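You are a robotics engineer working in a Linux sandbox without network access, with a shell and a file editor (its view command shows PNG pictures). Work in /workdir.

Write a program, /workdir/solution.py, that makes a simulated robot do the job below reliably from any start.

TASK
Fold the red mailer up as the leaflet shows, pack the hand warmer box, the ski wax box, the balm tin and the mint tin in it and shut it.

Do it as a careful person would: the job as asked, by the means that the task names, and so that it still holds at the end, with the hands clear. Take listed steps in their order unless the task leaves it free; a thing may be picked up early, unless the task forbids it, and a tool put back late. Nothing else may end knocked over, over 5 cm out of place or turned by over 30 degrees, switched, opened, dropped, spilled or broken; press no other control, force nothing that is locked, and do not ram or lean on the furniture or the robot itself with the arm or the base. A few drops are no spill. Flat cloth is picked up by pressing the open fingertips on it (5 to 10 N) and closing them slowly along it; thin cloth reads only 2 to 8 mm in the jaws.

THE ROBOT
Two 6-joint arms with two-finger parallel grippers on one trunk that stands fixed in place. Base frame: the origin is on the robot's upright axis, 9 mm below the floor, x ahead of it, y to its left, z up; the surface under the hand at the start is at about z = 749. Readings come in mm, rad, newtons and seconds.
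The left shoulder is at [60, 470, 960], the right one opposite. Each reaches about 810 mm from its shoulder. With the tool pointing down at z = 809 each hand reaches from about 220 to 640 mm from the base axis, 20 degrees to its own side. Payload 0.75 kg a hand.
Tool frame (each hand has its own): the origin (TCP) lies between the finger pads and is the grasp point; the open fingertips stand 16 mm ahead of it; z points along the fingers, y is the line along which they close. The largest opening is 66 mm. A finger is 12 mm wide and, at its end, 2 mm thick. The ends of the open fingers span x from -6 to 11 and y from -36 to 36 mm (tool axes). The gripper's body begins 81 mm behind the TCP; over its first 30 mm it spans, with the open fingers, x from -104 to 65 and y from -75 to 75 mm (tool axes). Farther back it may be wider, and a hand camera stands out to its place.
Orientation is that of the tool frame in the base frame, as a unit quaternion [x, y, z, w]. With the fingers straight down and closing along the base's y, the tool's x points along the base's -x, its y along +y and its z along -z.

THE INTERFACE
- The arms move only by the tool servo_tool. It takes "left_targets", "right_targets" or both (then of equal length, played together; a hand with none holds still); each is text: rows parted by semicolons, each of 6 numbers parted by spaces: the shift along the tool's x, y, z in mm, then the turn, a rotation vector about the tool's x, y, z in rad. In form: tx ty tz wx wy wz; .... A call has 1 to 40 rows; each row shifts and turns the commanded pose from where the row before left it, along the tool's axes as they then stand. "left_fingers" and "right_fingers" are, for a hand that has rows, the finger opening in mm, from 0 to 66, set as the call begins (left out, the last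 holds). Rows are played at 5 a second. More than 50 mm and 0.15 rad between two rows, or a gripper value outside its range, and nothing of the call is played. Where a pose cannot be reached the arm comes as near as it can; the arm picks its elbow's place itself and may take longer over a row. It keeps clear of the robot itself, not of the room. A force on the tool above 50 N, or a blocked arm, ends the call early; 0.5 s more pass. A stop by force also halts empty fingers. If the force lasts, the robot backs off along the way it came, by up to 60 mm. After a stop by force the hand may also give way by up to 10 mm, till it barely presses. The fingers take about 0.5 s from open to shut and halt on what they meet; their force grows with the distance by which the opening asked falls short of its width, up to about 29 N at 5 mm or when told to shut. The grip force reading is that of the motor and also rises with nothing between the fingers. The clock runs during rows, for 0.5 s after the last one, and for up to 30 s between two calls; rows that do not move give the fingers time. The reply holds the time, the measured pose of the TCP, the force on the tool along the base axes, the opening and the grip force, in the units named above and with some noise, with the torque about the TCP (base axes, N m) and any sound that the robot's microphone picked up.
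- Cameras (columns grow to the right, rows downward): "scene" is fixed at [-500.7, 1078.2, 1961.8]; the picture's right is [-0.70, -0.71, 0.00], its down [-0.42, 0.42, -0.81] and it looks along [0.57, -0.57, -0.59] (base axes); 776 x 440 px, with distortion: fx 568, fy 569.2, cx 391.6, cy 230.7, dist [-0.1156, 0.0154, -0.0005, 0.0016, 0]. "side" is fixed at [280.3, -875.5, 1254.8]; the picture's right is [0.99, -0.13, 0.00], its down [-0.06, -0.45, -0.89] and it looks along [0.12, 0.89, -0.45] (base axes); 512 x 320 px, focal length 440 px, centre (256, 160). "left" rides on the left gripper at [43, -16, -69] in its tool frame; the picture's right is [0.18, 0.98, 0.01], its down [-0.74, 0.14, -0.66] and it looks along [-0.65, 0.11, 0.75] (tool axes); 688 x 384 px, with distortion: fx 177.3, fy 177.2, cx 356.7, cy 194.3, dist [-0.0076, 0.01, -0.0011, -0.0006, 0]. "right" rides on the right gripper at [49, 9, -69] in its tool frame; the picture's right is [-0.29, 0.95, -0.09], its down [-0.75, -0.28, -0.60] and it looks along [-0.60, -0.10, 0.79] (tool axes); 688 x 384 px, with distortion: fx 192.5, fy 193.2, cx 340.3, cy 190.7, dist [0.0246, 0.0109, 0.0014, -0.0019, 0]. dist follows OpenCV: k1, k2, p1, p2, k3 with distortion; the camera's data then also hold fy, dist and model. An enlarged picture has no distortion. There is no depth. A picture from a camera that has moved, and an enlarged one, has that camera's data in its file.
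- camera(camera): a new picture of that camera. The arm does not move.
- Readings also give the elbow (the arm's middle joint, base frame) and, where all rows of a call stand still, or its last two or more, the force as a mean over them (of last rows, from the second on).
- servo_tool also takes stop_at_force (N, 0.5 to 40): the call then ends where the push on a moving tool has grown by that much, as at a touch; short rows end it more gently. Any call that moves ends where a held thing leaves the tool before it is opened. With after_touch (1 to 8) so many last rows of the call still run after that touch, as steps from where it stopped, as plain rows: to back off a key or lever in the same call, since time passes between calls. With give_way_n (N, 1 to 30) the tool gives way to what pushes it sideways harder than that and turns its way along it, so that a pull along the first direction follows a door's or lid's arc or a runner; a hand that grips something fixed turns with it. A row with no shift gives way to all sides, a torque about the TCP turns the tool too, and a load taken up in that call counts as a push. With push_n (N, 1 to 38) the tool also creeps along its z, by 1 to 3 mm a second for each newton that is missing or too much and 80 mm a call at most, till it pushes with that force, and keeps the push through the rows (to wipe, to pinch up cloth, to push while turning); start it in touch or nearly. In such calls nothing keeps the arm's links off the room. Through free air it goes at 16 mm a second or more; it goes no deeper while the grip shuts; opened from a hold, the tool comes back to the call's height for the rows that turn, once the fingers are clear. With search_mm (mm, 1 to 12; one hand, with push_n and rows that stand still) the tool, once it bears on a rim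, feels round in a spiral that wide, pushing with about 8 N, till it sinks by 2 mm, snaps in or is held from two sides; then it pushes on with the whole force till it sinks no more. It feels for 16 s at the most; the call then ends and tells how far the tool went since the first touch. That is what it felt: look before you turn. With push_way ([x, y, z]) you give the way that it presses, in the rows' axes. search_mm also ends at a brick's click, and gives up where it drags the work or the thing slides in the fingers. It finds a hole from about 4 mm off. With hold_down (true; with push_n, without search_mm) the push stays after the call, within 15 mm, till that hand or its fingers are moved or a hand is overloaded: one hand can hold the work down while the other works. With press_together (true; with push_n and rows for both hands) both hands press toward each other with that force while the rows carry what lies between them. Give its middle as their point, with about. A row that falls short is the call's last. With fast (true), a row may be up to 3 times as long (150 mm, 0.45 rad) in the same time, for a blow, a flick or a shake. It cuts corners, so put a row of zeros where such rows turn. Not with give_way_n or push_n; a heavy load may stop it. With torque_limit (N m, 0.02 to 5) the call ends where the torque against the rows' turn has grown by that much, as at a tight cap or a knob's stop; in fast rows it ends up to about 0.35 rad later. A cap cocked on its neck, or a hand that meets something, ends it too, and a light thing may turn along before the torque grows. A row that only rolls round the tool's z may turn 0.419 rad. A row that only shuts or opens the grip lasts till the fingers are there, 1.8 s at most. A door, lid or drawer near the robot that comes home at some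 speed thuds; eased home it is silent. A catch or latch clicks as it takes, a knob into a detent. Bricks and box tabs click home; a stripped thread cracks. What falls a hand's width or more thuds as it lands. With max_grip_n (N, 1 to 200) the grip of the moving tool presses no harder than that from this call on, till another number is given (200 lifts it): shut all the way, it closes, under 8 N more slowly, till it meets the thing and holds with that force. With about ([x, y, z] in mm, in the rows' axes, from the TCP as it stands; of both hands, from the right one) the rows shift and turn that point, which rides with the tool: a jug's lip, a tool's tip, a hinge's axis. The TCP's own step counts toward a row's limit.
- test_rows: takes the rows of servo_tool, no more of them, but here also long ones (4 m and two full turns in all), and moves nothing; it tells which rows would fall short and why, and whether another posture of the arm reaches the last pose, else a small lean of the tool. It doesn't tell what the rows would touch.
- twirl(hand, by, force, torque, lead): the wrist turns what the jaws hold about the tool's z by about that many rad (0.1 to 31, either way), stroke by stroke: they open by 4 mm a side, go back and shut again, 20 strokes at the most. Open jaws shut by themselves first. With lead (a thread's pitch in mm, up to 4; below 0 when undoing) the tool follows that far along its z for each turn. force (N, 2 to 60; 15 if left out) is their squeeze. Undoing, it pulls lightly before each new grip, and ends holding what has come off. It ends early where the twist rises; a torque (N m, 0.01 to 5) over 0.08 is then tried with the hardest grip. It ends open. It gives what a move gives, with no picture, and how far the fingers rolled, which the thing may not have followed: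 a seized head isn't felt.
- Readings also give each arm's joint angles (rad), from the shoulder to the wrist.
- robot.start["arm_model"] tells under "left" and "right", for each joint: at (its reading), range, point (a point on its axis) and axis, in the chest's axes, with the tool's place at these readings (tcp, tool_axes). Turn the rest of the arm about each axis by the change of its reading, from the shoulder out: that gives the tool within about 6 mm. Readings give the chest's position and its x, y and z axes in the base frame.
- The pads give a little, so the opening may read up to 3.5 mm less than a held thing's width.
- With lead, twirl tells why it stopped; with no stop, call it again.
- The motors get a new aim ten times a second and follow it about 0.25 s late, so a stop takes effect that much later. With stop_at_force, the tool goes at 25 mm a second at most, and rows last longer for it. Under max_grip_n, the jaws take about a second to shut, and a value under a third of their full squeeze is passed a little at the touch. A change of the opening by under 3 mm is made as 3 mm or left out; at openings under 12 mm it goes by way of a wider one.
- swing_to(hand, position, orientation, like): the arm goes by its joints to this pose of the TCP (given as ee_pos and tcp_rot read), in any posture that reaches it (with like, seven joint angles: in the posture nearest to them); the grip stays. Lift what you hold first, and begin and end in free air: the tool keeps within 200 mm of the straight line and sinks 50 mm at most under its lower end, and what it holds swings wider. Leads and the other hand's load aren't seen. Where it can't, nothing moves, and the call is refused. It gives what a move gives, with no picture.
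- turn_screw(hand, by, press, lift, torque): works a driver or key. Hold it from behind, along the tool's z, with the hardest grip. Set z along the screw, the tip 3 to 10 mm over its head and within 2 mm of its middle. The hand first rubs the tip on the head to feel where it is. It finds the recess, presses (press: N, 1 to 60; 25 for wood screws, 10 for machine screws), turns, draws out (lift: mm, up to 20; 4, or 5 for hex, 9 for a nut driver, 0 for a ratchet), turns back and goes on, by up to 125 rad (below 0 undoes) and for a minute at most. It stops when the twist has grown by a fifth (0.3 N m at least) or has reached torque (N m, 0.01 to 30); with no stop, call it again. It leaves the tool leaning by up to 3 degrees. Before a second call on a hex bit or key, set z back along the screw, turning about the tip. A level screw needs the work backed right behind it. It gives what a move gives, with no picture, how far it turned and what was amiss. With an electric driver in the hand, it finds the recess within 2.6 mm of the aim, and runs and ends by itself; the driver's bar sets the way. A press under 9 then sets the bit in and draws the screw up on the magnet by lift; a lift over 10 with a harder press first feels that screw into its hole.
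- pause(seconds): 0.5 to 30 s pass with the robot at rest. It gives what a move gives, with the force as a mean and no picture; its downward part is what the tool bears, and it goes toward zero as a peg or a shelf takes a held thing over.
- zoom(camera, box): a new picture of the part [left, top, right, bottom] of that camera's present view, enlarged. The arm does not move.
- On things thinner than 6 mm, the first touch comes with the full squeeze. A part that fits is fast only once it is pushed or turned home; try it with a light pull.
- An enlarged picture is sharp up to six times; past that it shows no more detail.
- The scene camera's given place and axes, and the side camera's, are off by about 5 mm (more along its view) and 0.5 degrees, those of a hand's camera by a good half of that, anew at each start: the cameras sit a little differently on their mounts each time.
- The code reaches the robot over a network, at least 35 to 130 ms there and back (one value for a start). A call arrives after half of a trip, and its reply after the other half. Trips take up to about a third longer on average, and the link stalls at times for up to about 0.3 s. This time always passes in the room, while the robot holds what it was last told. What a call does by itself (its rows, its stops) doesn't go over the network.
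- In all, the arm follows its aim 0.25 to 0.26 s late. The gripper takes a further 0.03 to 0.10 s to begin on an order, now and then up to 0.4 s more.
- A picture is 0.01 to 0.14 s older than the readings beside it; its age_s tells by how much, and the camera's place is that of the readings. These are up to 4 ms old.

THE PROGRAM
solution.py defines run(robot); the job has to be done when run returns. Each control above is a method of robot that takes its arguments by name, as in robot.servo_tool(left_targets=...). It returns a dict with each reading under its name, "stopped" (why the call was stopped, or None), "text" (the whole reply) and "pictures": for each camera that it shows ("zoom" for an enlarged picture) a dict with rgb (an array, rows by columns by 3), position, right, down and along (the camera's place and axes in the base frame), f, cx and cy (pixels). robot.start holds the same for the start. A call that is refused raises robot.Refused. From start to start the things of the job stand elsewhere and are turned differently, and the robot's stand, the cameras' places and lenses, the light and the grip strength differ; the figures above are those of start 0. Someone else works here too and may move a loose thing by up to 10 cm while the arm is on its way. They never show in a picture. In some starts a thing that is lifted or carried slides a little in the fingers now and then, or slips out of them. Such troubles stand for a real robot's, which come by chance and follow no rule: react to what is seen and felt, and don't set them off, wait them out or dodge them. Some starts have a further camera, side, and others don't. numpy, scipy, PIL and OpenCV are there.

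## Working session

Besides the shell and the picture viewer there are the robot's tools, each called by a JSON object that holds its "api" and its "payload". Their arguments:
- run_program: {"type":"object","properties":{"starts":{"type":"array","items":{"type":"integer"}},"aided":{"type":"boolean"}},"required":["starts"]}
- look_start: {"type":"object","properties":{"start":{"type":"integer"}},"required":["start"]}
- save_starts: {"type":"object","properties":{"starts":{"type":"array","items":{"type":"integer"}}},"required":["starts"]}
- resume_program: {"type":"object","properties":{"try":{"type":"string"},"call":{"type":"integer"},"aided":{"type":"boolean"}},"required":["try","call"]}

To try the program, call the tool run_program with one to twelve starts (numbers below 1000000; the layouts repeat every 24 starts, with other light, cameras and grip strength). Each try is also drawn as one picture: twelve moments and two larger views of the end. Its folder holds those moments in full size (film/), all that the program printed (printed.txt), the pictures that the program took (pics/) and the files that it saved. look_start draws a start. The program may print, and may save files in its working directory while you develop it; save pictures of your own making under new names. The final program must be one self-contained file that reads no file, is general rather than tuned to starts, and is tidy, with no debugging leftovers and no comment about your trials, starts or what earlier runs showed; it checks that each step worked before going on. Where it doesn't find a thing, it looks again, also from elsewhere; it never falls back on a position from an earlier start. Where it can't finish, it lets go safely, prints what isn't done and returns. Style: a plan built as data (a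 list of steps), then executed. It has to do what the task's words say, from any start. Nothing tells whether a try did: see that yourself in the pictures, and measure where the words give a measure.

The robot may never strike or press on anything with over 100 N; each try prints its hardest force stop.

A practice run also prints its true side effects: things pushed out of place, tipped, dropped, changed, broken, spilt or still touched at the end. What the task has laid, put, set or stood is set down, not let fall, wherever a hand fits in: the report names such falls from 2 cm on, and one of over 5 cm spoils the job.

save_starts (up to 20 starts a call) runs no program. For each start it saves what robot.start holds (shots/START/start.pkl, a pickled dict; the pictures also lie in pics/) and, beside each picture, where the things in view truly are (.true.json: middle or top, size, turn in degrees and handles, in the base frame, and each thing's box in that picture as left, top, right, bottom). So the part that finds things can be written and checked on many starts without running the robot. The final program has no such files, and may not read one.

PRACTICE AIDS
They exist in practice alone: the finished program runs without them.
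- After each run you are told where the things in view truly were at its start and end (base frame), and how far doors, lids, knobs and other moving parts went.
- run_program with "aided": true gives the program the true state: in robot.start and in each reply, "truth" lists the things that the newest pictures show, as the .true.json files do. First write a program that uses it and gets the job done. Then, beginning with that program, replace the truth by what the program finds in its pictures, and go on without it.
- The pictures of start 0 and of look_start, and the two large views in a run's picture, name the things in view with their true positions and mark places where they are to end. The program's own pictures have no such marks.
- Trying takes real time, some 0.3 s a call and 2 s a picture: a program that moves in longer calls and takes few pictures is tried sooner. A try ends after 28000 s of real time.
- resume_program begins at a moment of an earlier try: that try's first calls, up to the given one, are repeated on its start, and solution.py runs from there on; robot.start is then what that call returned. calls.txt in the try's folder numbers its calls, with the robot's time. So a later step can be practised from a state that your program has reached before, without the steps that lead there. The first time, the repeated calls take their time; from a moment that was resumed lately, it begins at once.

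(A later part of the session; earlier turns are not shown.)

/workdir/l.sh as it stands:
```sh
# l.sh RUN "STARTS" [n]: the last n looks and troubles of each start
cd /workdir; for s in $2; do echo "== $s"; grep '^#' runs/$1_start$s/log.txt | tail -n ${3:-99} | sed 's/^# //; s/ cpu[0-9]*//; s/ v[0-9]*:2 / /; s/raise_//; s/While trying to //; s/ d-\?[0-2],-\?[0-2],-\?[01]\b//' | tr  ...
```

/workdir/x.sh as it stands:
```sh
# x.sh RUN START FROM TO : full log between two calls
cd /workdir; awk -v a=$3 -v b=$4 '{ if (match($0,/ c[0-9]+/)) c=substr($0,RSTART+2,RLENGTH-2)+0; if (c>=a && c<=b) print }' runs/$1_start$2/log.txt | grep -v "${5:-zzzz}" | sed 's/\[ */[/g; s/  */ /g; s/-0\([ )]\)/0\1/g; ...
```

```bash
cd /workdir && ./x.sh 089 39 800 900; echo; ./l.sh 089 "41 56" | cut -c1-130 | grep -v "cannot\|^# at\|no place" | head -90
```

```text
# fold_flaps c800 t1440 v121:2 cpu1 (393 6 -100) d-1,-1,0 tuck=58 w+=56 w-=56
 glance v123
 pinch c807 l 0,-1,-2 w22.0 
 pinch c808 l 0,-1,-2 w2.0 
 tuck_ c809 r 1,0,2 w0.0 
 moved HW [407.0, 31.0, 749.0] -10.0 3 in box [-32.1 3.5 11.4]
 moved WAX [398.0, -30.0, 750.0] 170.0 3 in box [29.5 5.2 12.4]
 moved balm [409.0, 26.0, 766.0] -163.0 3 in box [-27.5 6.3 28.4]
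 moved mint [397.0, -32.0, 768.0] -11.0 3 in box [31.7 4.6 30.4]
 tuck_ c812 l 0,1,3 w2.0 r 0,1,-2 w0.0 d0,-7,0 tilt3 w+=92 w-=92
 tuck_ c813 r -1,0,1 w0.0 d0,-7,0 tilt3 w+=87
 moved HW [405.0, 34.0, 747.0] -9.0 1 in box [-31.9 2.5 11.4]
 moved WAX [397.0, -28.0, 749.0] 170.0 1 in box [30.5 5.4 13.4]
 moved balm [408.0, 29.0, 764.0] -163.0 1 in box [-27.5 6.3 28.4]
 moved mint [396.0, -29.0, 766.0] -10.0 1 in box [31.7 4.6 30.4]
 shut c817 r 2,5,4 w61.2 d3,-6,0 lid=39 tuck=64
 let_g c818 l -4,0,1 w11.6 d3,-4,0 w-=87
 moved HW [399.0, 39.0, 746.0] -7.0 0 in box [-31.7 4.2 11.4]
 moved WAX [394.0, -23.0, 747.0] 173.0 0 in box [30.4 6.8 12.4]
 moved balm [402.0, 33.0, 763.0] -160.0 0 in box [-26.2 7.9 28.4]
 moved mint [393.0, -25.0, 765.0] -8.0 0 in box [32.5 6. 30.4]
 let_g c819 l 0,1,-1 w11.9 d7,1,-3 tuck=70
 shut c820 l 2,0,1 w11.9 d7,1,-3 
 hold_ c825 l -2,0,0 w0.0 d7,1,-3 w-=96
 hold_ c826 l -1,0,-2 w0.0 d7,1,-3 t-=95 i-=84
 lower c827 l -1,0,-2 w0.0 r -1,-1,0 w61.2 d7,1,-3 
 lower c828 l -1,0,-2 w0.0 r -1,-1,3 w57.1 d7,2,-3 lid=42 tuck=76 w-=98
 lower c829 l -1,0,-2 w0.0 r -2,0,8 w49.9 d7,2,-3 tuck=95
 lower c830 l -1,0,-2 w0.0 r -2,-2,8 w43.5 d7,2,-3 lid=44 tuck=111
 lower c831 l -1,1,-2 w0.0 r -3,-5,9 w36.2 d7,0,-3 lid=51 tuck=116
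 lower c832 l -2,2,-2 w0.0 r -4,-6,5 w36.0 d8,-2,-4 B=88 lid=61 w-=103
 lower c833 l -2,2,-2 w0.0 r -4,-7,2 w34.8 d8,-2,-4 
 lower c834 l -3,2,-2 w0.0 r -3,-3,4 w39.7 d9,-3,-4 lid=63
 lower c835 l -3,2,-2 w0.0 r -2,-3,3 w39.7 d9,-3,-4 w-=104
 TEXT ['stopped in row 3 (right hand): the held thing left the tool']
 lower c839 l -2,2,-2 w0.0 r -1,-1,5 w38.6 d8,-3,-4 lid=69 tuck=109 w-=114
 lower c840 l -1,1,-2 w0.0 r -1,-1,4 w38.9 d8,-3,-4 
 lower c841 l -1,1,-2 w0.0 r -1,-2,3 w39.1 d7,-3,-4 lid=71 tuck=106 w-=121
 lower c842 l -2,2,-2 w0.0 r -2,-1,3 w40.6 d8,-5,-5 lid=73 tuck=101 w-=126
 lower c843 l -2,2,-2 w0.0 r -1,0,3 w40.6 d8,-5,-5 
 moved HW [408.0, 39.0, 746.0] 0.0 0 in box [-32. 1.6 11.4]
 moved WAX [407.0, -24.0, 747.0] 179.0 0 in box [31. -0.5 12.4]
 moved balm [411.0, 33.0, 763.0] -154.0 0 in box [-25.9 4.5 28.4]
 moved mint [406.0, -26.0, 765.0] -2.0 0 in box [33. -1.6 30.4]
 lower c844 l -2,3,-1 w0.0 r -1,9,8 w60.3 d6,-16,-11 
 lower c845 l -2,3,-1 w0.0 r -1,9,8 w60.3 d6,-16,-11 
 lower c846 l -2,3,-1 w0.0 r -1,9,8 w60.3 d6,-16,-11 
 lower c847 l -2,2,-1 w0.0 r -1,9,8 w60.3 d6,-16,-11 
 LAG right [59. 47. 66. 6. 50. -27.] [-0.7 -1. -0.4 -0.7 0.1 -0.4] [-0.1, -5.9, 18.5]
 lower c848 l -2,2,-1 w0.0 r -1,11,12 w60.0 d6,-16,-11 lid=74 w-=136
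 LAG right [59. 47. 66. 6. 50. -27.] [-0.7 -1. -0.4 -0.6 0.1 -0.4] [2.8, -3.3, 19.7]
 lower c849 l -2,2,-1 w0.0 r -1,10,12 w60.0 d6,-16,-11 
 LAG right [59. 47. 66. 6. 50. -27.] [-0.7 -1. -0.4 -0.6 -0. -0.4] [1.9, -3.9, 18.4]
 lower c850 l -2,2,-1 w0.0 r -1,11,12 w60.0 d6,-16,-11 
 LAG right [59. 47. 66. 6. 50. -27.] [-0.7 -1. -0.4 -0.6 -0. -0.4] [1.6, -3.5, 18.9]
 lower c851 l -2,2,-1 w0.0 r -1,11,12 w60.0 d6,-16,-11 
 LAG right [59. 47. 67. 6. 50. -27.] [-0.8 -1.5 -0.5 -0.7 0.4 -0.3] [0.5, -3.9, 26.7]
 lower c852 l -3,2,-1 w0.0 r -1,11,18 w59.7 d6,-16,-11 tuck=99 w-=146
 LAG right [59. 47. 67. 6. 50. -27.] [-0.8 -1.5 -0.5 -0.7 0.4 -0.3] [0.2, -5.1, 25.5]
 lower c853 l -3,2,-1 w0.0 r -1,11,18 w59.7 d6,-16,-11 
 LAG right [59. 47. 67. 6. 50. -27.] [-0.8 -1.5 -0.5 -0.7 0.4 -0.3] [0.9, -5.1, 25.3]
 lower c854 l -3,2,-1 w0.0 r -1,11,18 w59.7 d6,-16,-11 
 LAG right [59. 47. 67. 6. 50. -27.] [-0.8 -1.5 -0.5 -0.7 0.4 -0.3] [-0.2, -5.4, 25.7]
 lower c855 l -3,2,-1 w0.0 r -1,11,18 w59.7 d6,-16,-11 
 LAG right [59. 47. 67. 6. 50. -27.] [-0.8 -1.5 -0.5 -0.7 0.4 -0.3] [0.6, -4.5, 25.0]
 shut c856 r -1,11,18 w59.7 d6,-16,-11 
 moved HW [406.0, 35.0, 746.0] -1.0 0 in box [-31. 1. 11.4]
 moved WAX [404.0, -27.0, 747.0] 178.0 0 in box [31. -1. 12.4]
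 moved balm [410.0, 28.0, 763.0] -154.0 0 in box [-24. 5. 28.4]
 moved mint [404.0, -29.0, 765.0] -2.0 0 in box [33. -1. 30.4]
 shut c857 l 1,1,0 w0.0 d3,-14,-10 B=91 lid=91 tuck=88 w-=158
 shut c859 r 1,4,0 w59.7 d1,-12,-11 lid=85 tuck=94 w-=150
# shut c868 t1555 v124:2 cpu1 (403 7 -89) d0,-2,0 lid=79/85 tuck=90/94 w+=90 t-=90/95 w-=92/150
 shut c871 r 1,0,-1 w59.7 w+=89
 hold_ c873 l 0,-1,0 w0.0 
 hold_ c874 l 1,-2,-1 w0.0 
 lower c875 l 1,-2,-1 w0.0 r 1,0,-1 w59.7 
 lower c876 l 1,-2,-1 w0.0 r -1,-2,0 w59.7 
 lower c877 l 1,-2,-1 w0.0 r -1,-1,2 w59.2 lid=89 tuck=90 w-=155
 shut c878 r 0,-1,-2 w58.9 lid=92 tuck=88 w-=158
 shut c879 l 1,0,0 w0.0 
 shut c881 r 0,0,0 w59.7 lid=86 tuck=94 w-=151
# shut c889 t1598 v126:2 cpu1 (403 6 -89) d-1,-2,0 lid=79/86 tuck=93 w+=90 t-=90/95 w-=91/151
## The mailer is folded, packed and shut.

== 41
cal [-1.2 -3.5  0.5]
## clear the middle of the table: the hand warmer box has been moved.
## at [(clear_table, 1863), (park, 1423), (set_down, 1413), (carry, 1375)] c140
recover c147 t220 (438 -78 72) 
crank c208 t317 (439 -74 73) fe-=24
shift c226 t348 (387 8 136) fe-=27
crank c248 t386 (387 9 135) be-=25
shift c265 t415 (407 -69 170) be-=25
crank c288 t457 (403 -67 169) w-=24
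crank c306 t496 (402 -70 169) tuck=-1
crank c328 t538 (404 -66 169) tuck=21
shift c347 t570 (393 -34 -138) tuck=25
shift c365 t598 (405 -37 -114) fe-=26
lead_by_ear c387 t641 (403 -39 -116) F=54 fe-=10
shift c405 t669 (415 -95 -133) F=52
front c427 t713 (415 -97 -133) F=87 fe+=-8 fe-=-5
shift c446 t741 (356 34 -76) F=87
lead_by_ear c470 t789 (356 33 -77) B=49 be-=10
shift c489 t826 (395 -24 -95) F=87
lead_by_ear c510 t868 (395 -21 -95) B=77 be+=0
fold_ears c539 t934 (397 -22 -95) B=67 fe-=86 be-=85
fold_ears c570 t1009 (402 -21 -95) B=70 fe+=88 be+=81
shift c590 t1041 (400 -21 -77) F=87
crease_strip c621 t1096 (403 -21 -76) o+=26 t+=61
roll_strip c677 t1197 (401 -24 -75) tuck=19 o+=90 i+=90/94 fe-=89 be-=81
shift c698 t1231 (399 -24 -103) F=90
crease_strip c732 t1296 (398 -24 -102) o-=32 t-=52
roll_strip c790 t1398 v116:3 (400 -24 -102) d0,3,0 t+=90/84 i+=90/95 fe+=90 be+=90 o-=90 i-=90/86 w-=85
pack c813 t1442 (402 -24 -102) d0,3,0 t+=90/84 i+=90/95
shift c835 t1477 (389 5 -100) t+=90/84 i+=90/95
pack c857 t1517 (394 2 -102) d-1,4,0 t+=90/84 i+=90/95
pack c885 t1564 (392 2 -102) t+=90/84 i+=90/95
shift c906 t1596 (396 -20 -96) d-1,5,0 t+=90/84 i+=90/95
pack c928 t1629 (394 -20 -96) d-1,3,0 t+=90/84 i+=90/95
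## at [(fold_flaps, 1905), (arrange, 1646)] c928
recover c934 t1657 (396 -20 -96) d-1,5,0 t+=90/84 i+=90/95
## at [(fold_flaps, 1905), (arrange, 1646)] c934
recover c942 t1693 (393 -20 -96) d-1,3,0 t+=90/84 i+=90/95
## at [(fold_flaps, 1905), (arrange, 1646)] c942
recover c951 t1731 (397 -21 -96) d0,6,0 t+=90/84 i+=90/95
## at [(fold_flaps, 1905), (arrange, 1646)] c951
recover c958 t1763 (397 -20 -96) d-1,6,0 t+=90/84 i+=90/95
## at [(fold_flaps, 1905), (arrange, 1646)] c958
recover c968 t1799 v153:3 (393 -20 -96) t+=90/84 i+=90/95
## at [(fold_flaps, 1905), (arrange, 1646)] c968
## stop
== 56
cal [-0.5 -0.8 -0.6]
crank c185 t273 (423 40 153) fe+=25
crank c208 t315 (422 39 152) w-=24
shift c226 t340 (301 -38 -174) w-=27
crank c247 t377 (302 -38 -173) fe-=26
shift c265 t405 (362 -56 -111) fe-=27
shift c285 t438 (432 -76 -72) fe+=27
lead_by_ear c307 t484 (427 -72 -69) F=54 fe+=9
shift c327 t518 (406 -109 -133) F=53
front c351 t564 (406 -109 -133) F=87 fe+=-2 fe-=-4
crank c372 t598 (415 -101 -133) be+=24
shift c389 t626 (375 -47 -107) F=86
lead_by_ear c412 t669 (377 -44 -107) B=49 be+=9
shift c431 t706 (396 -25 -96) F=86
lead_by_ear c458 t759 (395 -26 -95) B=77 be+=9
fold_ears c485 t820 (397 -25 -94) B=78 fe-=83/87 be-=84 w-=32
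fold_ears c511 t880 (399 -25 -95) B=73 fe+=91/87 be+=80
shift c528 t904 (408 -15 -77) F=87
crease_strip c560 t960 (407 -15 -77) o+=31 t+=56
roll_strip c612 t1053 (406 -17 -77) o+=90 t+=90/95 i+=90/84 fe-=86 be-=87/80
shift c628 t1076 (399 -23 -102) F=90 t+=90/95 i+=90/84 be-=88/80
crease_strip c658 t1129 (400 -23 -102) t+=90/95 o-=29 t-=60 be-=88/83
roll_strip c708 t1219 (396 -21 -102) fe+=90 be+=90 o-=90 i-=90 w-=83
## pack the hand warmer box: a move was cut short: stopped in row 23 (left hand): the held thing left the tool.
## at [(<lambda>, 2056), (pack, 1883), (carry, 1385), (move, 641), (play, 2180), (play, 618), (heed, 498)] c721
recover c739 t1269 v109:3 (379 -93 -101) d1,3,1 
## at [(<lambda>, 2056), (pack, 1870), (spot, 2168), (spot, 1305)] c791
recover c799 t1338 (379 -93 -101) d1,3,1 
## at [(<lambda>, 2056), (pack, 1870), (spot, 2168), (spot, 1305)] c850
recover c860 t1419 (380 -94 -101) d1,3,1 
## at [(<lambda>, 2056), (pack, 1870), (spot, 2168), (spot, 1305)] c915
recover c923 t1491 (379 -93 -101) d1,3,1 
## at [(<lambda>, 2056), (pack, 1870), (spot, 2168), (spot, 1301), (look_down, 1210), (visit, 936)] c968
recover c978 t1558 (379 -93 -101) d1,3,1 
## at [(<lambda>, 2056), (pack, 1870), (spot, 2168), (spot, 1301), (look_down, 1210), (visit, 936)] c984
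recover c990 t1570 (378 -93 -100) 
## at [(<lambda>, 2056), (pack, 1870), (spot, 2168), (spot, 1301), (look_down, 1210), (visit, 936)] c996
## stop
```

View /workdir/runs/089_start39/film.png

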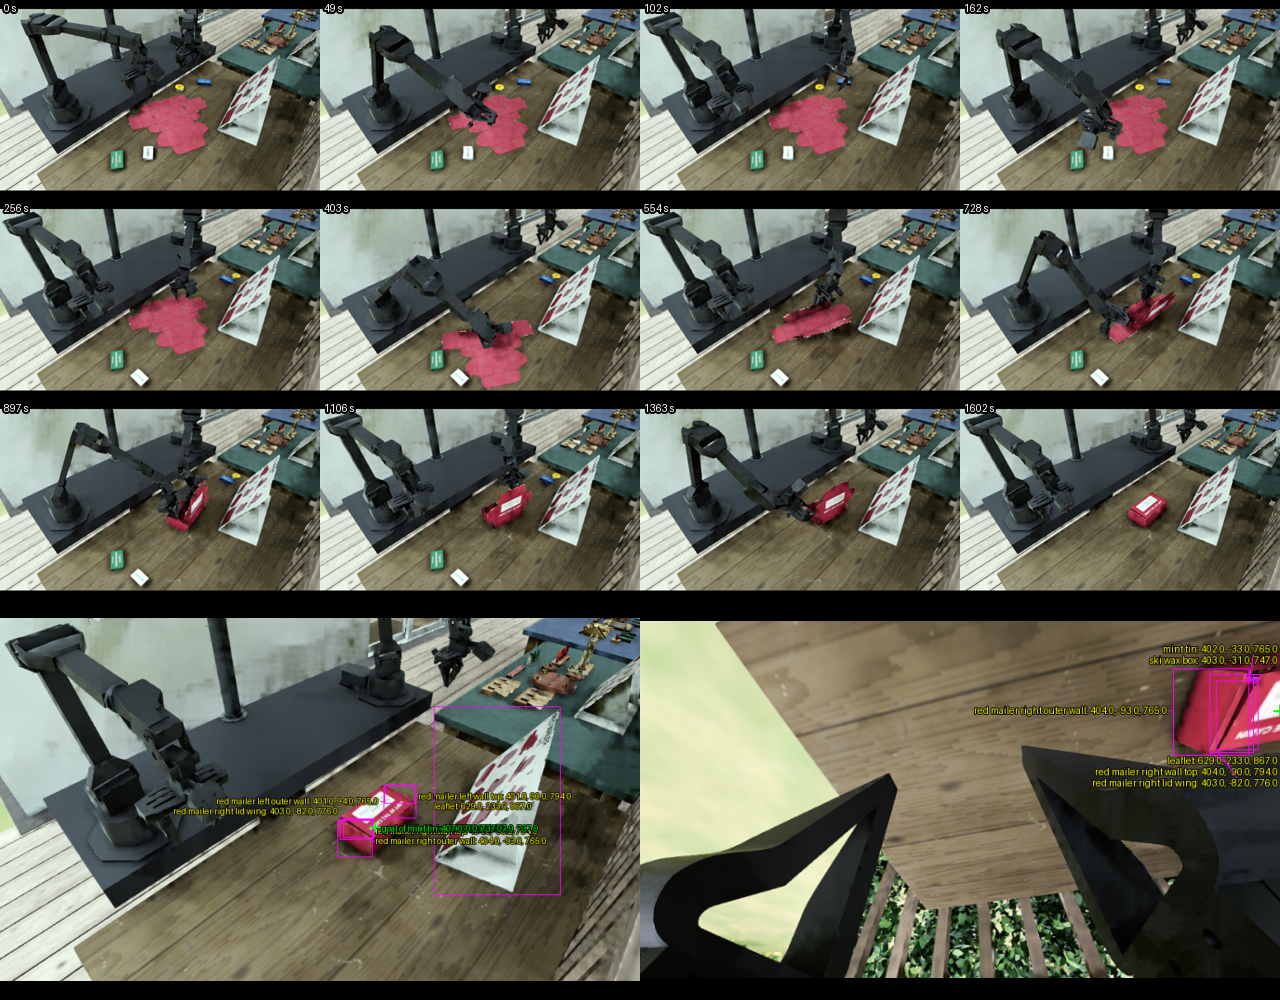

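```bash
cd /workdir && ./x.sh 089 41 733 792 glance; echo; ./x.sh 089 56 659 722 glance; cat src/60_folds*
```

```text
 pinch c739 r 1,-1,-1 w25.6 B=88 o-=32
 pinch c740 r 1,-1,-1 w8.8 
 roll_ c741 r 0,-1,-1 w8.8 i+=95
 roll_ c744 l -3,4,3 w55.2 o-=88 t-=56 i-=-1 fe-=89 be-=89
 roll_ c745 l -1,2,1 w55.2 t-=78 i-=4
 roll_ c746 l -1,2,2 w47.2 o-=90 t-=92 i-=6
 roll_ c747 l 1,3,4 w41.2 t-=99 i-=13
 roll_ c748 l 1,2,5 w32.8 i-=29
 TEXT ['stopped in row 3 (left hand): the held thing left the tool']
 roll_ c752 l 0,3,5 w22.0 i-=53
 seat_ c753 l 2,1,5 w26.8 i-=60
 seat_ c754 l 3,1,5 w17.2 o-=89 t-=80 i-=89
 seat_ c755 l 6,4,6 w18.4 o-=90 t-=76 i-=92
 seat_ c756 l 3,4,7 w12.8 t-=72 i-=102
 seat_ c757 l 2,1,5 w12.8 
 seat_ c758 l 1,2,4 w26.0 
 seat_ c759 l -1,3,3 w25.6 
 seat_ c760 l -1,0,-1 w10.4 t-=70 i-=109
 TEXT ['heard: click']
 seat_ c761 l 0,4,4 w9.2 tilt2 t-=81 i-=100
 seat_ c762 l 0,1,2 w8.4 tilt2 
 seat_ c763 l -1,1,0 w8.4 tilt2 
 seat_ c764 l -1,1,-1 w25.6 tilt2 
 seat_ c765 l 0,0,-2 w25.6 tilt2 w-=84
 seat_ c766 l -1,-1,-1 w0.0 tilt2 
 seat_ c767 l 0,1,4 w0.0 
 seat_ c768 l 0,1,2 w0.0 t-=93 i-=87
 seat_ c770 l -1,0,-2 w0.0 
 let_g c771 r 0,-1,1 w27.6 
 let_g c772 r 0,0,-1 w27.6 
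# roll_strip c790 t1398 v116:3 cpu4 (400 -24 -102) d0,3,0 t+=90/84 i+=90/95 fe+=90 be+=90 o-=90 i-=90/86 w-=85
 spot HW 1 [-3.6 0.8] [1. 0.5] 0
 mis v120 HW [1. 0.] [-0.8 -3.6 8.4] 0

 pinch c664 r 1,0,0 w25.8 B=88
 pinch c665 r 0,1,0 w8.6 
 roll_ c666 r 0,1,-1 w8.6 
 roll_ c669 l -6,4,1 w55.1 i+=86 o-=73 t-=78 be-=87
 roll_ c670 l -4,3,0 w55.0 o-=78 t-=89 i-=5
 roll_ c671 l -1,3,1 w50.5 o-=84 t-=95 i-=7 fe-=89 be-=89
 roll_ c672 l -1,4,4 w40.7 o-=88 t-=98 i-=16
 roll_ c673 l 0,4,5 w32.5 i-=32
 TEXT ['stopped in row 3 (left hand): the held thing left the tool']
 roll_ c677 l -1,3,3 w21.8 i-=56
 seat_ c678 l 0,1,5 w26.5 i-=62
 seat_ c679 l 1,0,1 w16.6 t-=77 i-=93
 seat_ c680 l 0,1,3 w10.0 o-=90 t-=70 i-=110
 seat_ c681 l 1,1,4 w8.5 
 seat_ c682 l 0,0,2 w8.5 t-=72 i-=108
 seat_ c683 l -2,0,1 w25.4 t-=79 i-=100
 seat_ c684 l -2,1,1 w25.4 
 TEXT ['heard: click']
 seat_ c685 l -1,0,-2 w9.8 d-1,4,0 t-=81
 seat_ c686 l -1,1,3 w9.4 tilt2 t-=92 i-=88
 seat_ c687 l 0,-2,-1 w8.6 d0,5,0 t+=93
 seat_ c688 l 0,-3,-3 w8.6 d0,5,0 
 seat_ c689 l -3,-2,-4 w25.6 d0,5,0 
 seat_ c690 l -1,0,-3 w25.6 d0,5,0 w-=83
 seat_ c691 l -1,-1,-2 w0.0 d0,5,0 
 seat_ c692 l -2,2,1 w0.0 d0,5,0 
 seat_ c693 l -2,2,2 w0.0 d0,6,0 
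 seat_ c695 l -2,-1,-3 w0.0 d0,6,0 
 let_g c696 r 0,-1,1 w27.7 d0,6,0 
 let_g c697 r 1,0,0 w27.7 d0,6,0 
# roll_strip c708 t1219 v104:2 cpu1 (396 -21 -102) d-1,2,1 fe+=90 be+=90 o-=90 i-=90 w-=83
 spot HW 1 [-4. 0.8] [1. 0.] 0
 mis v107 HW [0. 0.] [-0.8 -4. 9.4] 0
 carry c715 l -1,-1,0 w66.0 
 carry c716 l 0,2,0 w52.9 
 moved HW [415.0, 196.0, 774.0] -12.0 0 in box [-216.4 -25.6 42.4]
 carry c717 l -1,-1,-2 w52.9 
 mis v108 HW [0. 0.] [0.2 -0.4 6.4] 0
 moved HW [409.0, 9.0, 759.0] -11.0 90 in box [-103.3 7.4 27.4]
 TEXT ['stopped in row 23 (left hand): the held thing left the tool']
 carry c720 l 0,0,0 w28.7 d-72,1,0 t-=91
## While trying to pack the HW: a move was cut short: stopped in row 23 (left hand): the held thing left the tool.
## at [('<lambda>', 2056), ('pack', 1883), ('carry', 1385), ('move', 641), ('play', 2180), ('play', 618), ('heed', 498)] c721
# ---------------------------------------------------------------- folding the walls

class Folder(Handler):
    """The moves that make a tray of the blank. The mailer is so light that it always has to be held."""

    def __init__(self, robot):
        super().__init__(robot)
        self.flattened = 0           # how often the front wall has been folded as far as it goes

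    def lead_by_ear(self, wall, sides, angles):
        """Fold the front or back wall up by an ear. angles: of the ear and the wall; the crease sets at the third."""
        def pinching(hand, side):
            ear, s = wall + " ear" + TAG[side], 1 if wall == "back" else -1
            keys = [{ear: a, wall: b} for a, b in angles]
            return Pinch(hand, self.folds, ear, (side * 118, s * 87), 90 - side * (90 - s * 45), *keys)

        way, = self.arrange(lambda: [[pinching(hand, side) for side in sides for hand in HANDS]])
        self.fold(way, None, 0)
        self.look(way.hand, *way.folds)

    def lift_wall(self, wall):
        """No finger gets under a flat wall, so first an ear is lifted, and then the wall by it."""
        def lifted():
            return [side for side in TAG if self.folds[wall + " ear" + TAG[side]] > LIFTED]

        def choices():
            return [self.cranking(wall + " ear+") + self.cranking(wall + " ear-")]

        if lifted():
            return self.lead_by_ear(wall, lifted(), ((60, self.folds[wall]), (30, 40), (0, 95), (10, 60)))
        way = self.rate(*choices(), self.box, 0.15)[1] or self.arrange(choices)[0]
        if not lifted():
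            self.crank(way)

    def raise_front(self):
        """Fold the front wall far over the floor, so that it springs back no farther than upright."""
        def choices():
            keys = {"front": max(50, self.folds["front"])}, {"front": 138}, {"front": 144}, {"front": 92}
            return [[Pinch(hand, self.folds, "front", (-30 * SIDE[hand], -88), -90 - skew * SIDE[hand], *keys)
                     for hand in HANDS for skew in (0, 30)]]

        if self.folds["front"] < RAISED:
            return self.lift_wall("front")
        way, = self.arrange(choices)
        self.fold(way, None, 22)
        self.flattened += 1
        self.look(way.hand, "front", "front ear+", "front ear-")

    def raise_back(self):
        if self.folds["back"] < RAISED:
            return self.lift_wall("back")
        self.lead_by_ear("back", TAG, ((10, max(58, self.folds["back"])), (0, 80), (0, 140), (0, 78)))

    def steadying(self, side, route=()):
        """Ways for the hand on one side to hold the front wall upright."""
        keys = {}, {"front": 88}
        return [Pinch(WORKER[side], self.folds, "front", (side * 50, -85), -90 + side * 25, *keys, route=route)]

    def fold_ears(self, side):
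        """Sweep both ears of a side far in with the shut fingertips, while the other hand holds the front wall."""
        def sweep(wall, y):
            def at(angle, out):
                return outside_point({wall: walls[wall], ear: angle}, ear, (side * (90 + out), y), 2)

            ear = wall + " ear" + TAG[side]
            first = min(self.folds[ear], 20)
            tips = [at(first - 22, 70), at(first - 35, 40)] + [at(angle, 35) for angle in np.linspace(first, 150, 11)]
            return [tool_at(p, (side, 0, 1), EY) for p in tips + [at(110, 35), at(80, 38), (side * 155, 0, 30)]]

        hand, walls = WORKER[side], {"front": 88, "back": self.folds["back"]}
        way = Way(hand, sweep("back", 71.5) + sweep("front", -71.5), 0)
        _, hold = self.arrange(lambda: [[way], self.steadying(-side)])
        self.pinch(hold)
        self.lead_on(hold)
        self.begin([way])
        self.folds.update(dict.fromkeys(ears(side), 82))
        for poses in np.split(way.poses, 2):
            self.work({hand: poses[:-3]}, step=10)
            self.wait(SETTING)
            self.work({hand: poses[-3:]}, step=10)
        self.let_go(hold.hand)
        self.look(hand, *ears(side), "back")

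    def crease_strip(self, side):
        """Slide the fingers along a side strip to its top crease, and fold both that and the strip's foot. The other
        hand tips the mailer, so that a finger gets under the strip."""
        def at_top(outer, slope, out=57.0):
            x, _, z = turn(-EY, outer) @ EX * out + (93.3, 0, 1.4)
            return scoop_pose(side, x, z, slope)

        hand = WORKER[side]
        scoop = [scoop_pose(side, x, z, 45) for x, z in ((244, 38), (240, 20), (194, 20), (175, 40))] + [at_top(35, 45)]
        bend = [at_top(50, 52), at_top(68, 68), at_top(85, 85), at_top(70, 92, 58), at_top(50, 100, 59),
                at_top(30, 108, 60), at_top(10, 112, 60), at_top(30, 105, 60), at_top(45, 98, 60)]
        way = Way(hand, scoop + bend + [backed(bend[-1], 75)], 4)
        way.scenes = [card(self.folds, *strip(side))] * len(way.poses)
        tipped = pose(p=PANELS["back"][1]) @ pose(turn(EX, -13)) @ pose(p=-PANELS["back"][1])
        _, hold = self.arrange(lambda: [[way], self.steadying(-side, [tipped])])
        self.pinch(hold)
        self.lead_on(hold)
        self.begin([way], 38)
        self.work({hand: scoop[1:3]}, step=8)
        self.work({hold.hand: hold.legs[0][-1:]}, step=8)
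        if side * self.arms[hand].lag() @ self.box[:3, 0] > 8:
            raise Trouble("the fingers met the side strip's edge")
        self.work({hand: scoop[3:]}, step=8, opening=22)
        self.grip(hand, 0)
        if not 0.8 < self.arms[hand].width < 4.5:
            raise Trouble("the fingers missed the side strip")
        self.folds.update(zip(strip(side), (30, 57, 2)))
        self.work({hand: bend[:-2]})
        self.wait(SETTING)
        self.work({hand: bend[-2:]})
        self.let_go(hand, 24, 75)
        self.let_go(hold.hand)
        self.look(hand, *strip(side)[:2])

    def roll_strip(self, side):
        """Raise a side strip and roll it in over the ears till its tab clicks home. The ears are low enough only
        while the front and back walls stand upright, so the other hand holds up the back wall."""
        def by_ear():
            keys = {}, {ear: 80, "back": max(72, self.folds["back"])}, {"back": 90}
            return Pinch(OTHER[hand], self.folds, ear, (-side * 117, 87), 90 + side * 34, *keys)

        hand, outer, ear = WORKER[side], self.folds["outer" + TAG[side]], "back ear" + TAG[-side]
        rise = [straddle(side, *angles) for angles in np.linspace((min(outer, 70) - 12, 57, 2), (84, 69, 2), 6)]
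        roll = [straddle(side, 88, 78, 5)] + [straddle(side, 90, 90, angle) for angle in np.linspace(10, 64, 4)]
        way = Way(hand, [backed(rise[0][0], 15)] + [T for T, _ in rise + roll] + [wall_grip(side, 17, lean=-10)], 30)
        way.scenes = [card({**self.folds, "back": 90}, *strip(side), *ears(side), "floor", "front")] * len(way.poses)
        if ear in self.fast:
            _, hold = self.arrange(lambda: [[way], [Pinch(OTHER[hand], self.folds, *by_side_wall(-side))]])
            self.pinch(hold)
            self.work({hold.hand: hold.poses[2:3]}, push=(0, 0, -3))
        else:
            _, hold = self.arrange(lambda: [[way], [by_ear()]])
            self.pinch(hold)
            self.work({hold.hand: hold.legs[0]})
        self.begin([way], rise[-1][1])
        self.work({hand: [T for T, _ in rise]}, step=10, loose=True)
        if ear not in self.fast:
            self.work({hold.hand: hold.legs[1]})
        self.heard = ""
        self.folds.update(zip(strip(side), (52, 57, 62)))
        for T, opening in roll:
            self.work({hand: [T]}, opening=opening, step=8, loose=True, max_grip_n=10)
        self.seat_tab(side)
        self.let_go(hold.hand, 28)
        self.look(hand, *strip(side)[::2], *ears(-side))

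    def seat_tab(self, side):
        """Squeeze a rolled wall at its foot, rock it and let it go, till its tab clicks; then press it home."""
        def work(T, **options):
            self.work({WORKER[side]: [T] * 3}, step=4, loose=True, **options)

        for lean in (8, 8, 12, 12, 15, 15):
            work(wall_grip(side, 15, 26, lean=-4), opening=26)
            work(wall_grip(side, 15, 14, lean=lean), opening=0, max_grip_n=18)
            work(wall_grip(side, 17, lean=-lean))
            work(wall_grip(side, 15), push=(0, 0, -20))
            work(wall_grip(side, 16))
            work(wall_grip(side, 17), opening=26)
            if "click" in self.heard:
                self.fast |= {*strip(side), *ears(side), "front", "back"}
                self.folds.update(dict.fromkeys(self.fast, 89.5))
                break
        work(backed(wall_grip(side, 17), 70))
        if "click" in self.heard:
            on_top = pose(p=(-side * 1.5, 0, 0)) @ wall_grip(side, 63)
            work(raised(on_top, 12), opening=0)
            work(on_top)
            work(on_top, push=(0, 0, -8))
            self.wait(SETTING)
            work(raised(on_top, 25))

    def roll_side(self, side):
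        outer, top, inner = strip(side)
        if self.folds[outer] < 15 and min(self.folds[ear] for ear in ears(side)) < 55:
            self.fold_ears(side)
        elif self.folds[top] + self.folds[inner] < 32:
            self.crease_strip(side)
        else:
            self.roll_strip(side)


def strip(side):
    return [name + TAG[side] for name in ("outer", "top", "inner")]


def ears(side):
    return [name + TAG[side] for name in ("front ear", "back ear")]
```

```bash
cd /workdir && sed -n '/^class Sight/,$p' src/45_sight* | sed '/def calibrate/,/^    def [a-z_]*(self.*:$/{//!d}' | head -230; cat src/55_mover*
```

```text
class Sight(Rig):
    """Looks at the mailer with the hands' cameras and fits its outline."""

    def __init__(self, robot):
        super().__init__(robot)
        self.errors = np.zeros(30)
        self.redness = {}            # for each hand's camera: of the table and of the card
        self.latest = {hand: View(robot.start["pictures"][hand], self.arms[hand]) for hand in HANDS}
        self.seen = None             # the unknowns as they were last made out
        self.fast = set()            # the creases that a tab has locked
        self.lost = False            # whether the last look failed
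        self.screens = []            # corners of things against which the mailer cannot be made out
        self.contents = []           # for each thing that is packed, points on it in the mailer's frame

    def placed(self, x, y, yaw):
        return pose(turn(EZ, yaw), (x, y, self.table))

    def unknowns(self):
        return np.r_[self.box[:2, 3], heading(self.box), self.table, [self.folds[c] for c in CREASES], self.errors]

    def adopt(self, x):
        self.table, self.errors = x[TABLE], x[20:].copy()
        self.box, self.folds = self.placed(*x[PLACE]), dict(zip(CREASES, x[FOLDS]))
        for hand, arm in self.arms.items():
            arm.zero, arm.shift = np.radians(x[ERRORS[hand]][:6]), x[ERRORS[hand]][6:9]

    def camera(self, view, x=None):
        e = (self.unknowns() if x is None else x)[ERRORS[view.hand]]
        return (pose(p=e[6:9]) @ forward(view.hand, view.q + np.radians(e[:6])) @ view.mount
                @ pose(rot(np.radians(e[12:])), e[9:12]))

    def seen_poses(self, view, x, camera=None):
        """The panels' poses in the frame of the camera."""
        camera = self.camera(view, x) if camera is None else camera
        return inv(camera) @ pose(turn(EZ, x[2]), x[[0, 1, TABLE]]) @ stacked_panel_poses(tuple(x[FOLDS]))

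    def find_blank(self, pictures):
        """The rough place of the flat blank: where its shape best matches the red in all pictures, seen from above."""
        cell = 8.0
        ground = np.dstack(np.mgrid[-150:1050:cell, -750:750:cell])
        patch = np.dstack(np.mgrid[-320:321:cell, -320:321:cell])
        maps = []
        for name, picture in pictures.items():
            view = View(picture)
            pixels = view.pixels(apply(inv(view.given), np.dstack([ground, ground[..., 0] * 0 + self.table])))
            redness, lit = view.sample(view.redness, pixels), view.sample(view.rgb, pixels)[..., 0] > 70
            if lit.sum() > 200:
                level = (np.percentile(redness[lit], 40) + max(1.1, np.percentile(redness[lit], 98))) / 2
                maps.append((np.clip((redness - level) * 5, -1, 1) * lit, 9 if name in HANDS else 3))
        best = (0, None)
        for yaw in range(-180, 180, 4):
            shape = blank_cover(patch @ turn(EZ, yaw)[:2, :2]).astype(np.float32)
            score = sum(cv2.GaussianBlur(cv2.dilate(cv2.filter2D(m.astype(np.float32), -1, shape),
                                                    np.ones((slack, slack))), (0, 0), 1) for m, slack in maps)
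            at = np.unravel_index(np.argmax(score), ground.shape[:2])
            best = max(best, (np.max(score) / shape.sum(), (*ground[at], yaw)), key=lambda found: found[0])
        if best[0] < 0.3:
            raise Trouble("the flat mailer is not in sight")
        self.box = self.placed(*best[1])

    def screen(self, view, margin=4, opening=None):
        """Mark in a view what the robot and other things cover."""
        inward, other = inv(self.camera(view)), self.arms[OTHER[view.hand]]
        arm = self.arms[view.hand]
        for corners in hand_hulls(opening or arm.width)[:3]:
            view.hide(apply(inward @ arm.true_pose(view.q), corners), margin)
        joints = [T[:3, 3] for T in links(other.hand, other.q + other.zero)]
        cube = block(*[(-38, 38)] * 3)
        bodies = [apply(other.true_pose(), corners) for corners in hand_hulls(other.width)] + [PLATFORM]
        bodies += [apply(self.box, points) for points in self.contents] + self.screens
        bodies += [np.vstack([cube + joints[a], cube + joints[b]]) for a, b in ((1, 2), (2, 4))]
        lid = self.box @ panel_poses(self.folds)["lid"]
        if inv(inward @ lid)[2, 3] < 0:
            bodies.append(apply(lid, LABEL))
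        for corners in bodies:
            view.hide(apply(inward, corners))

    def photograph(self, hand, margin=4):
        view = self.latest[hand] = View(self.robot.camera(camera=hand)["pictures"][hand], self.arms[hand])
        self.screen(view, margin)
        if hand in self.redness:
            view.judge(*self.redness[hand])
        return view

    def outlooks(self, hand, target, count, gap, distances=(220, 430), slant=62):
        """Views toward a point that this hand can reach, as yet without a picture."""
        arm, points, found = self.arms[hand], np.vstack([self.card_points()[::3], self.things]), []
        for _ in range(100 * count):
            tilt, around, roll, up = self.random.uniform((0, 0, 0, 8), (slant, 360, 360, 34))
            R = turn(EZ, around) @ turn(EY, 180 - tilt) @ turn(EZ, roll)
            T = pose(R, target - R[:, 2] * self.random.uniform(*distances)) @ pose(turn(EY, up))
            room, q = arm.postures([T @ pose(p=-self.latest[hand].mount[:3, 3])])[self.random.integers(2)]
            if room > 8 and self.clearance(hand, q, 66, points) > gap:
                view = copy.copy(self.latest[hand])
                view.q, view.clear = q, np.ones_like(view.clear)
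                self.screen(view, opening=66)
                found.append(view)
                if len(found) == count:
                    break
        return found

    def visit(self, hand, outlooks, worth, margin=4):
        """Take a picture from the outlook that is worth the most."""
        arm = self.arms[hand]
        for view in sorted(outlooks, key=lambda view: 0.12 * np.abs(view.q - arm.q).sum() - worth(view))[:4]:
            try:
                self.travel(hand, view.q, 66, 1)
            except NoWay:
                continue
            self.wait()
            return self.photograph(hand, margin)
        raise NoWay("the %s hand finds no place to look from" % hand)

    def equations(self, view, x, free, reach=None):
        """Normal equations for the free unknowns from the edges in one view (with no reach: those to be expected),
        and how many edge points agree with x and how many were looked for."""
        camera = self.camera(view, x)
        poses = self.seen_poses(view, x, camera)
        panel, points, pixels, outward = view.contour(poses)
        if len(pixels) < 5:
            return np.zeros((len(free), len(free))), np.zeros(len(free)), 0, 0
        local = carried(poses[panel], points)
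        moved = [carried(self.seen_poses(view, x + 0.01 * (np.arange(len(x)) == k), camera if k < 20 else None)[panel],
                         points) for k in free]
        moved += [apply(pose(rot(e[3:]), e[:3]), local) for e in np.diag(WOBBLE * 0.01)]
        slopes = ((view.pixels(np.array(moved)) - pixels) * outward).sum(-1).T * 100
        slopes = np.c_[slopes, np.full(len(slopes), 0.3)]
        offset = view.edges(pixels, outward, reach) if reach else np.zeros(len(pixels))
        grain = 0.6 + 0.6 * view.focal[0] / local[:, 2]
        weight = np.nan_to_num(1 / (1 + (offset / (0.3 * (reach or 1))) ** 2)) / (grain + 0.1 * (reach or 2)) ** 2
        H, b = (slopes.T * weight) @ slopes, (slopes.T * weight) @ np.nan_to_num(offset)
        n = len(free)
        share = H[:n, n:] @ np.linalg.inv(H[n:, n:] + np.eye(7))
        wrong = view.contradictions(pixels, outward, local[:, 2:]) if reach else 0
        return H[:n, :n] - share @ H[n:, :n], b[:n] - share @ b[n:], (np.abs(offset) < 1.5 * grain).sum(), wrong

    def fit(self, views, x, expected, spread, reaches=(6, 4, 3, 2, 2)):
        """Fit the unknowns to the edges: the unknowns, how well the free ones are known, and the share of the
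        outline that agrees."""
        free, x = np.flatnonzero(spread), x.copy()
        for reach in reaches:
            H, b, right, wrong = map(sum, zip(*(self.equations(view, x, free, reach) for view in views)))
            trust = 1 / (spread[free] ** 2 + 0.3 * (x - expected)[free] ** 2)
            H = H + np.diag(trust)
            x[free] += np.linalg.solve(H, b - trust * (x - expected)[free])
            x[FOLDS] = np.clip(x[FOLDS], -25, FOLD_LIMITS)
        return x, H, right / (right + wrong + 5)

    def search(self, views, x, expected, spread, rounds):
        """A random search for the unknowns that make the silhouettes cover the most red: their score and they."""
        free = np.flatnonzero(spread)
        odds = np.sqrt(spread[free]) / np.sqrt(spread[free]).sum()
        cameras = [self.camera(view, x) for view in views]
        areas = [(2 * np.linalg.norm(C[:3, 3] - self.box[:3, 3]) / v.focal[0]) ** 2 for v, C in zip(views, cameras)]

        def score(y):
            covered = sum(area * np.vdot(view.coarse, view.silhouette(
                self.seen_poses(view, y, camera if free[-1] < 20 else None), 0.5).astype(np.float32))
                for view, camera, area in zip(views, cameras, areas))
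            return covered - 150 * len(views) * np.log1p(((y - expected)[free] / spread[free]) ** 2).sum()

        best = score(x)
        for _ in range(rounds):
            y, picks = x.copy(), self.random.choice(free, self.random.integers(1, 4), p=odds)
            y[picks] += self.random.normal(size=len(picks)) * spread[picks] * 10 ** self.random.uniform(-1.2, 0.5)
            if CHILD.get(picks[0]) in free and self.random.uniform() < 0.4:
                y[CHILD[picks[0]]] -= (y - x)[picks[0]] * self.random.uniform(0.5, 2)
            y[FOLDS] = np.clip(y[FOLDS], -25, FOLD_LIMITS)
            merit = score(y)
            if merit > best:
                best, x = merit, y
        return best, x

    def gain(self, view, x, free, known):
        return np.linalg.slogdet(known + self.equations(view, x, free)[0])[1]

    def learn_colours(self, views, x, slack):
        """Measure the redness of the table and of the card, slack pixels to either side of the expected outline."""
        table, card = [], []
        for view in views:
            mask = view.silhouette(self.seen_poses(view, x))
            depth = cv2.distanceTransform(mask, cv2.DIST_L2, 3) - cv2.distanceTransform(1 - mask, cv2.DIST_L2, 3)
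            usable = (view.clear > 0) & (view.rgb[..., 0] > 55)
            card += list(view.redness[usable & (depth > slack / 2)])
            table += list(view.redness[usable & (depth < -slack) & (depth > -slack - 25)])
        if min(len(card), len(table)) < 100 or np.percentile(card, 60) < np.median(table) + 0.25:
            raise Trouble("the mailer is not where it was first seen")
        self.redness[views[0].hand] = np.median(table), np.percentile(card, 60)
        for view in views:
            view.judge(*self.redness[view.hand])

    def calibrate(self, count=11):
    def glance(self, hand):
        self.wait()
        self.check_place(self.photograph(hand))

    def check_place(self, view):
        """Check in one view that the mailer still lies as it did."""
        inside = cv2.erode(view.silhouette(self.seen_poses(view, self.unknowns())), np.ones((11, 11))) * view.clear > 0
        if (view.evidence[inside] < -0.5).sum() > 0.18 * (inside.sum() + 500):
            raise Trouble("the mailer has been moved")

    def look(self, first, *changed):
        """Find where the mailer lies and how it is folded now. first: the hand that looks first; changed:
        the creases that were worked on."""
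        expected, self.lost = self.unknowns(), True
        slack = [0 if c in self.fast else 15 if c in changed else 4 if abs(self.folds[c]) > 4 else 1 for c in CREASES]
        spread = np.r_[12, 12, 6, 0, slack, np.zeros(30)]
        free, x, before, views = np.flatnonzero(spread), expected, np.where(spread, self.seen, expected), []
        known = np.diag(spread[free] ** -2.0)
        for k in range(7):
            hand = (first, OTHER[first])[k // 2 % 2]
            try:
                self.withdraw(OTHER[hand])
                outlooks = self.outlooks(hand, self.card_points().mean(0), 20, 45 + 10 * k, (240 + 20 * k, 430))
                views.append(self.visit(hand, outlooks, lambda view: self.gain(view, x, free, known)))
            except NoWay:
                continue
            starts = [x, before] + [expected + (before - expected) * self.random.uniform()
                                    + self.random.normal(size=50) * spread * (1 + k * (np.arange(50) < 3))
                                    for _ in range(5 * (k > 1))]
            x = max((self.search(views, start, expected, spread, 800) for start in starts), key=lambda a: a[0])[1]
            x, known, agreed = self.fit(views, x, expected, spread)
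            doubt = np.sqrt(np.diag(np.linalg.inv(known)))[:3]
            if agreed > 0.8:
                self.adopt(x)
                if len(views) > 1 and doubt.max() < 0.5 + 0.1 * k and agreed > 0.95 - 0.025 * k:
                    self.seen, self.lost = x, False
                    return
        raise Trouble("the mailer's shape cannot be made out")
# ---------------------------------------------------------------- moving the goods

WORK_WIDTH = 330                     # the table is kept bare this far to either side of the robot's middle
LIFT = 35                            # height at which things are carried over the table
BASE = np.eye(4)


def grasp(place, lean, tilt=0):
    """Fingers on both long sides of a thing that lies at this pose, the wrist leaning toward its near end."""
    R = turn(EY, tilt)
    return place @ tool_at((0, 0, 7 + abs(tilt) / 6), R @ turn(EX, lean) @ EZ, R @ EX)


class Mover(Surveyor):
    """Carries the goods."""

    def carrying_ways(self, good, route, leans, tilts=(0,), rolls=ROLLS):
        """Ways to pick a thing up and to take it through the poses of a route. On the way there the mailer is given
        a wide berth; the hand turns early, late or all along."""
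        around, ways = self.card_points(), []
        berth = np.vstack([around[k::6] + turn(EZ, 60 * k) @ EX * 32 for k in range(6)])
        for angle, lean, tilt in itertools.product(range(0, 360, 30 if good.round else 180), leans, tilts):
            start = grasp(good.pose @ pose(turn(EZ, angle)), lean, tilt)
            up, first, *rest = raised(start, LIFT), *[grasp(T, lean) for T in route]
            for turned in (0.5, 0.9, 0.1)[:1 if good.round else 3]:
                halfway = pose(blend(up, first, turned)[:3, :3], blend(up, first, 0.5)[:3, 3])
                transit = filled([up, halfway, first], 50, 0.3)
                scenes = [around] * 3 + [berth] * (len(transit) - 1)
                scenes += [around if T[2, 3] > self.table + LIFT else NOTHING for T in route[1:]]
                ways += [Way(hand, [raised(start, 45), start] + transit + rest, min(66, good.size[0] + 16), scenes,
                             rolls=rolls, note=route) for hand in HANDS if SIDE[hand] * good.pose[1, 3] > -150]
        return ways

    def carry(self, good, way, exactly=False):
        """Pick a thing up and set it down, or else put it back. exactly: allow for how it sits in the fingers."""
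        def is_held():
            return abs(arm.width - good.size[0] + 1) < 7

        hand, arm = way.hand, self.arms[way.hand]
        self.mind_things(but=good)
        self.withdraw(OTHER[hand])
        self.begin([way], frame=BASE)
        (_, start, *transit), route = np.split(way.poses @ self.rolls[hand], [1 - len(way.note)])
        if not np.linalg.norm(self.misplacement(hand, good, good.pose)) < 7:
            raise Trouble("the %s has been moved" % good.name)
        self.move({hand: [start]}, step=8)
        self.grip(hand, 0, 9)
        if not is_held():
            raise Trouble("the fingers missed the " + good.name)
        try:
            self.move({hand: transit}, step=14)
            if exactly:
                route = pose(p=-np.nan_to_num(self.misplacement(hand, good, way.note[0]))) @ route
                self.check_place(self.latest[hand])
            self.move({hand: route[:-1]}, step=14)
            self.move({hand: route[-1:]}, step=3)
            if arm.lag()[2] > 7 or not is_held():
                raise Trouble("the %s has not got to its place" % good.name)
        except Trouble:
            self.swing(hand, arm.q)
            if is_held():
                path = [start, *transit, *route]
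                reached = np.argmin([steps_between(T, arm.true_pose(), 1, 0.02) for T in path])
                self.move({hand: path[reached::-1]}, step=10)
            raise
        self.grip(hand, min(66, arm.width + 7))
        self.move({hand: [raised(route[-1], max(T[2, 3] for T in way.note) - way.note[-1][2, 3])]})

    def set_down(self, good, spots):
        """Carry a thing to the first of these spots on the table that is free and within reach."""
        self.mind_things(but=good)
        taken = cKDTree(np.vstack([self.things, self.card_points()]) * (1, 1, 0))

        def is_free(place):
            points = apply(place, good.points())
            return min(self.on_table(points), *self.unsure.query(points)[0], *taken.query(points * (1, 1, 0))[0]) > 28

        places = list(filter(is_free, (self.placed(x, y, -90) for x, y, _ in spots)))[:12]
        for tilts, place in itertools.product(((0,), (12, -12)), places):
            route = [raised(place, LIFT), raised(place, 10), place]
            way = self.rate(self.carrying_ways(good, route, (0, 21, 35, 45), tilts), BASE, 0.1)[1]
            if way:
                self.carry(good, way)
                good.pose = place
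                self.mind_things()
                return
        raise NoWay("there is no way to move the " + good.name)

    def park(self, good):
        """Set a thing down out of the way, on its own side of the table."""
        spots = block(range(240, 621, 20), np.sign(good.pose[1, 3]) * np.arange(WORK_WIDTH + 40, 500, 20), (0,))
        x, y, _ = abs(spots).T
        self.set_down(good, spots[np.argsort(abs(y - 410) + 0.3 * abs(x - 420) + 2 * np.maximum(0, 330 - x))])

    def fetch(self, good):
        """Set a thing down where it is easier to pick up."""
        spots = block(range(340, 481, 20), np.sign(good.pose[1, 3]) * np.arange(200, 420, 20), (0,))
        spots = spots[np.linalg.norm((spots - good.pose[:3, 3])[:, :2], axis=1) > 30]
        x, y, _ = abs(spots).T
        self.set_down(good, spots[np.argsort(abs(y - 280) + abs(x - 410))])
```

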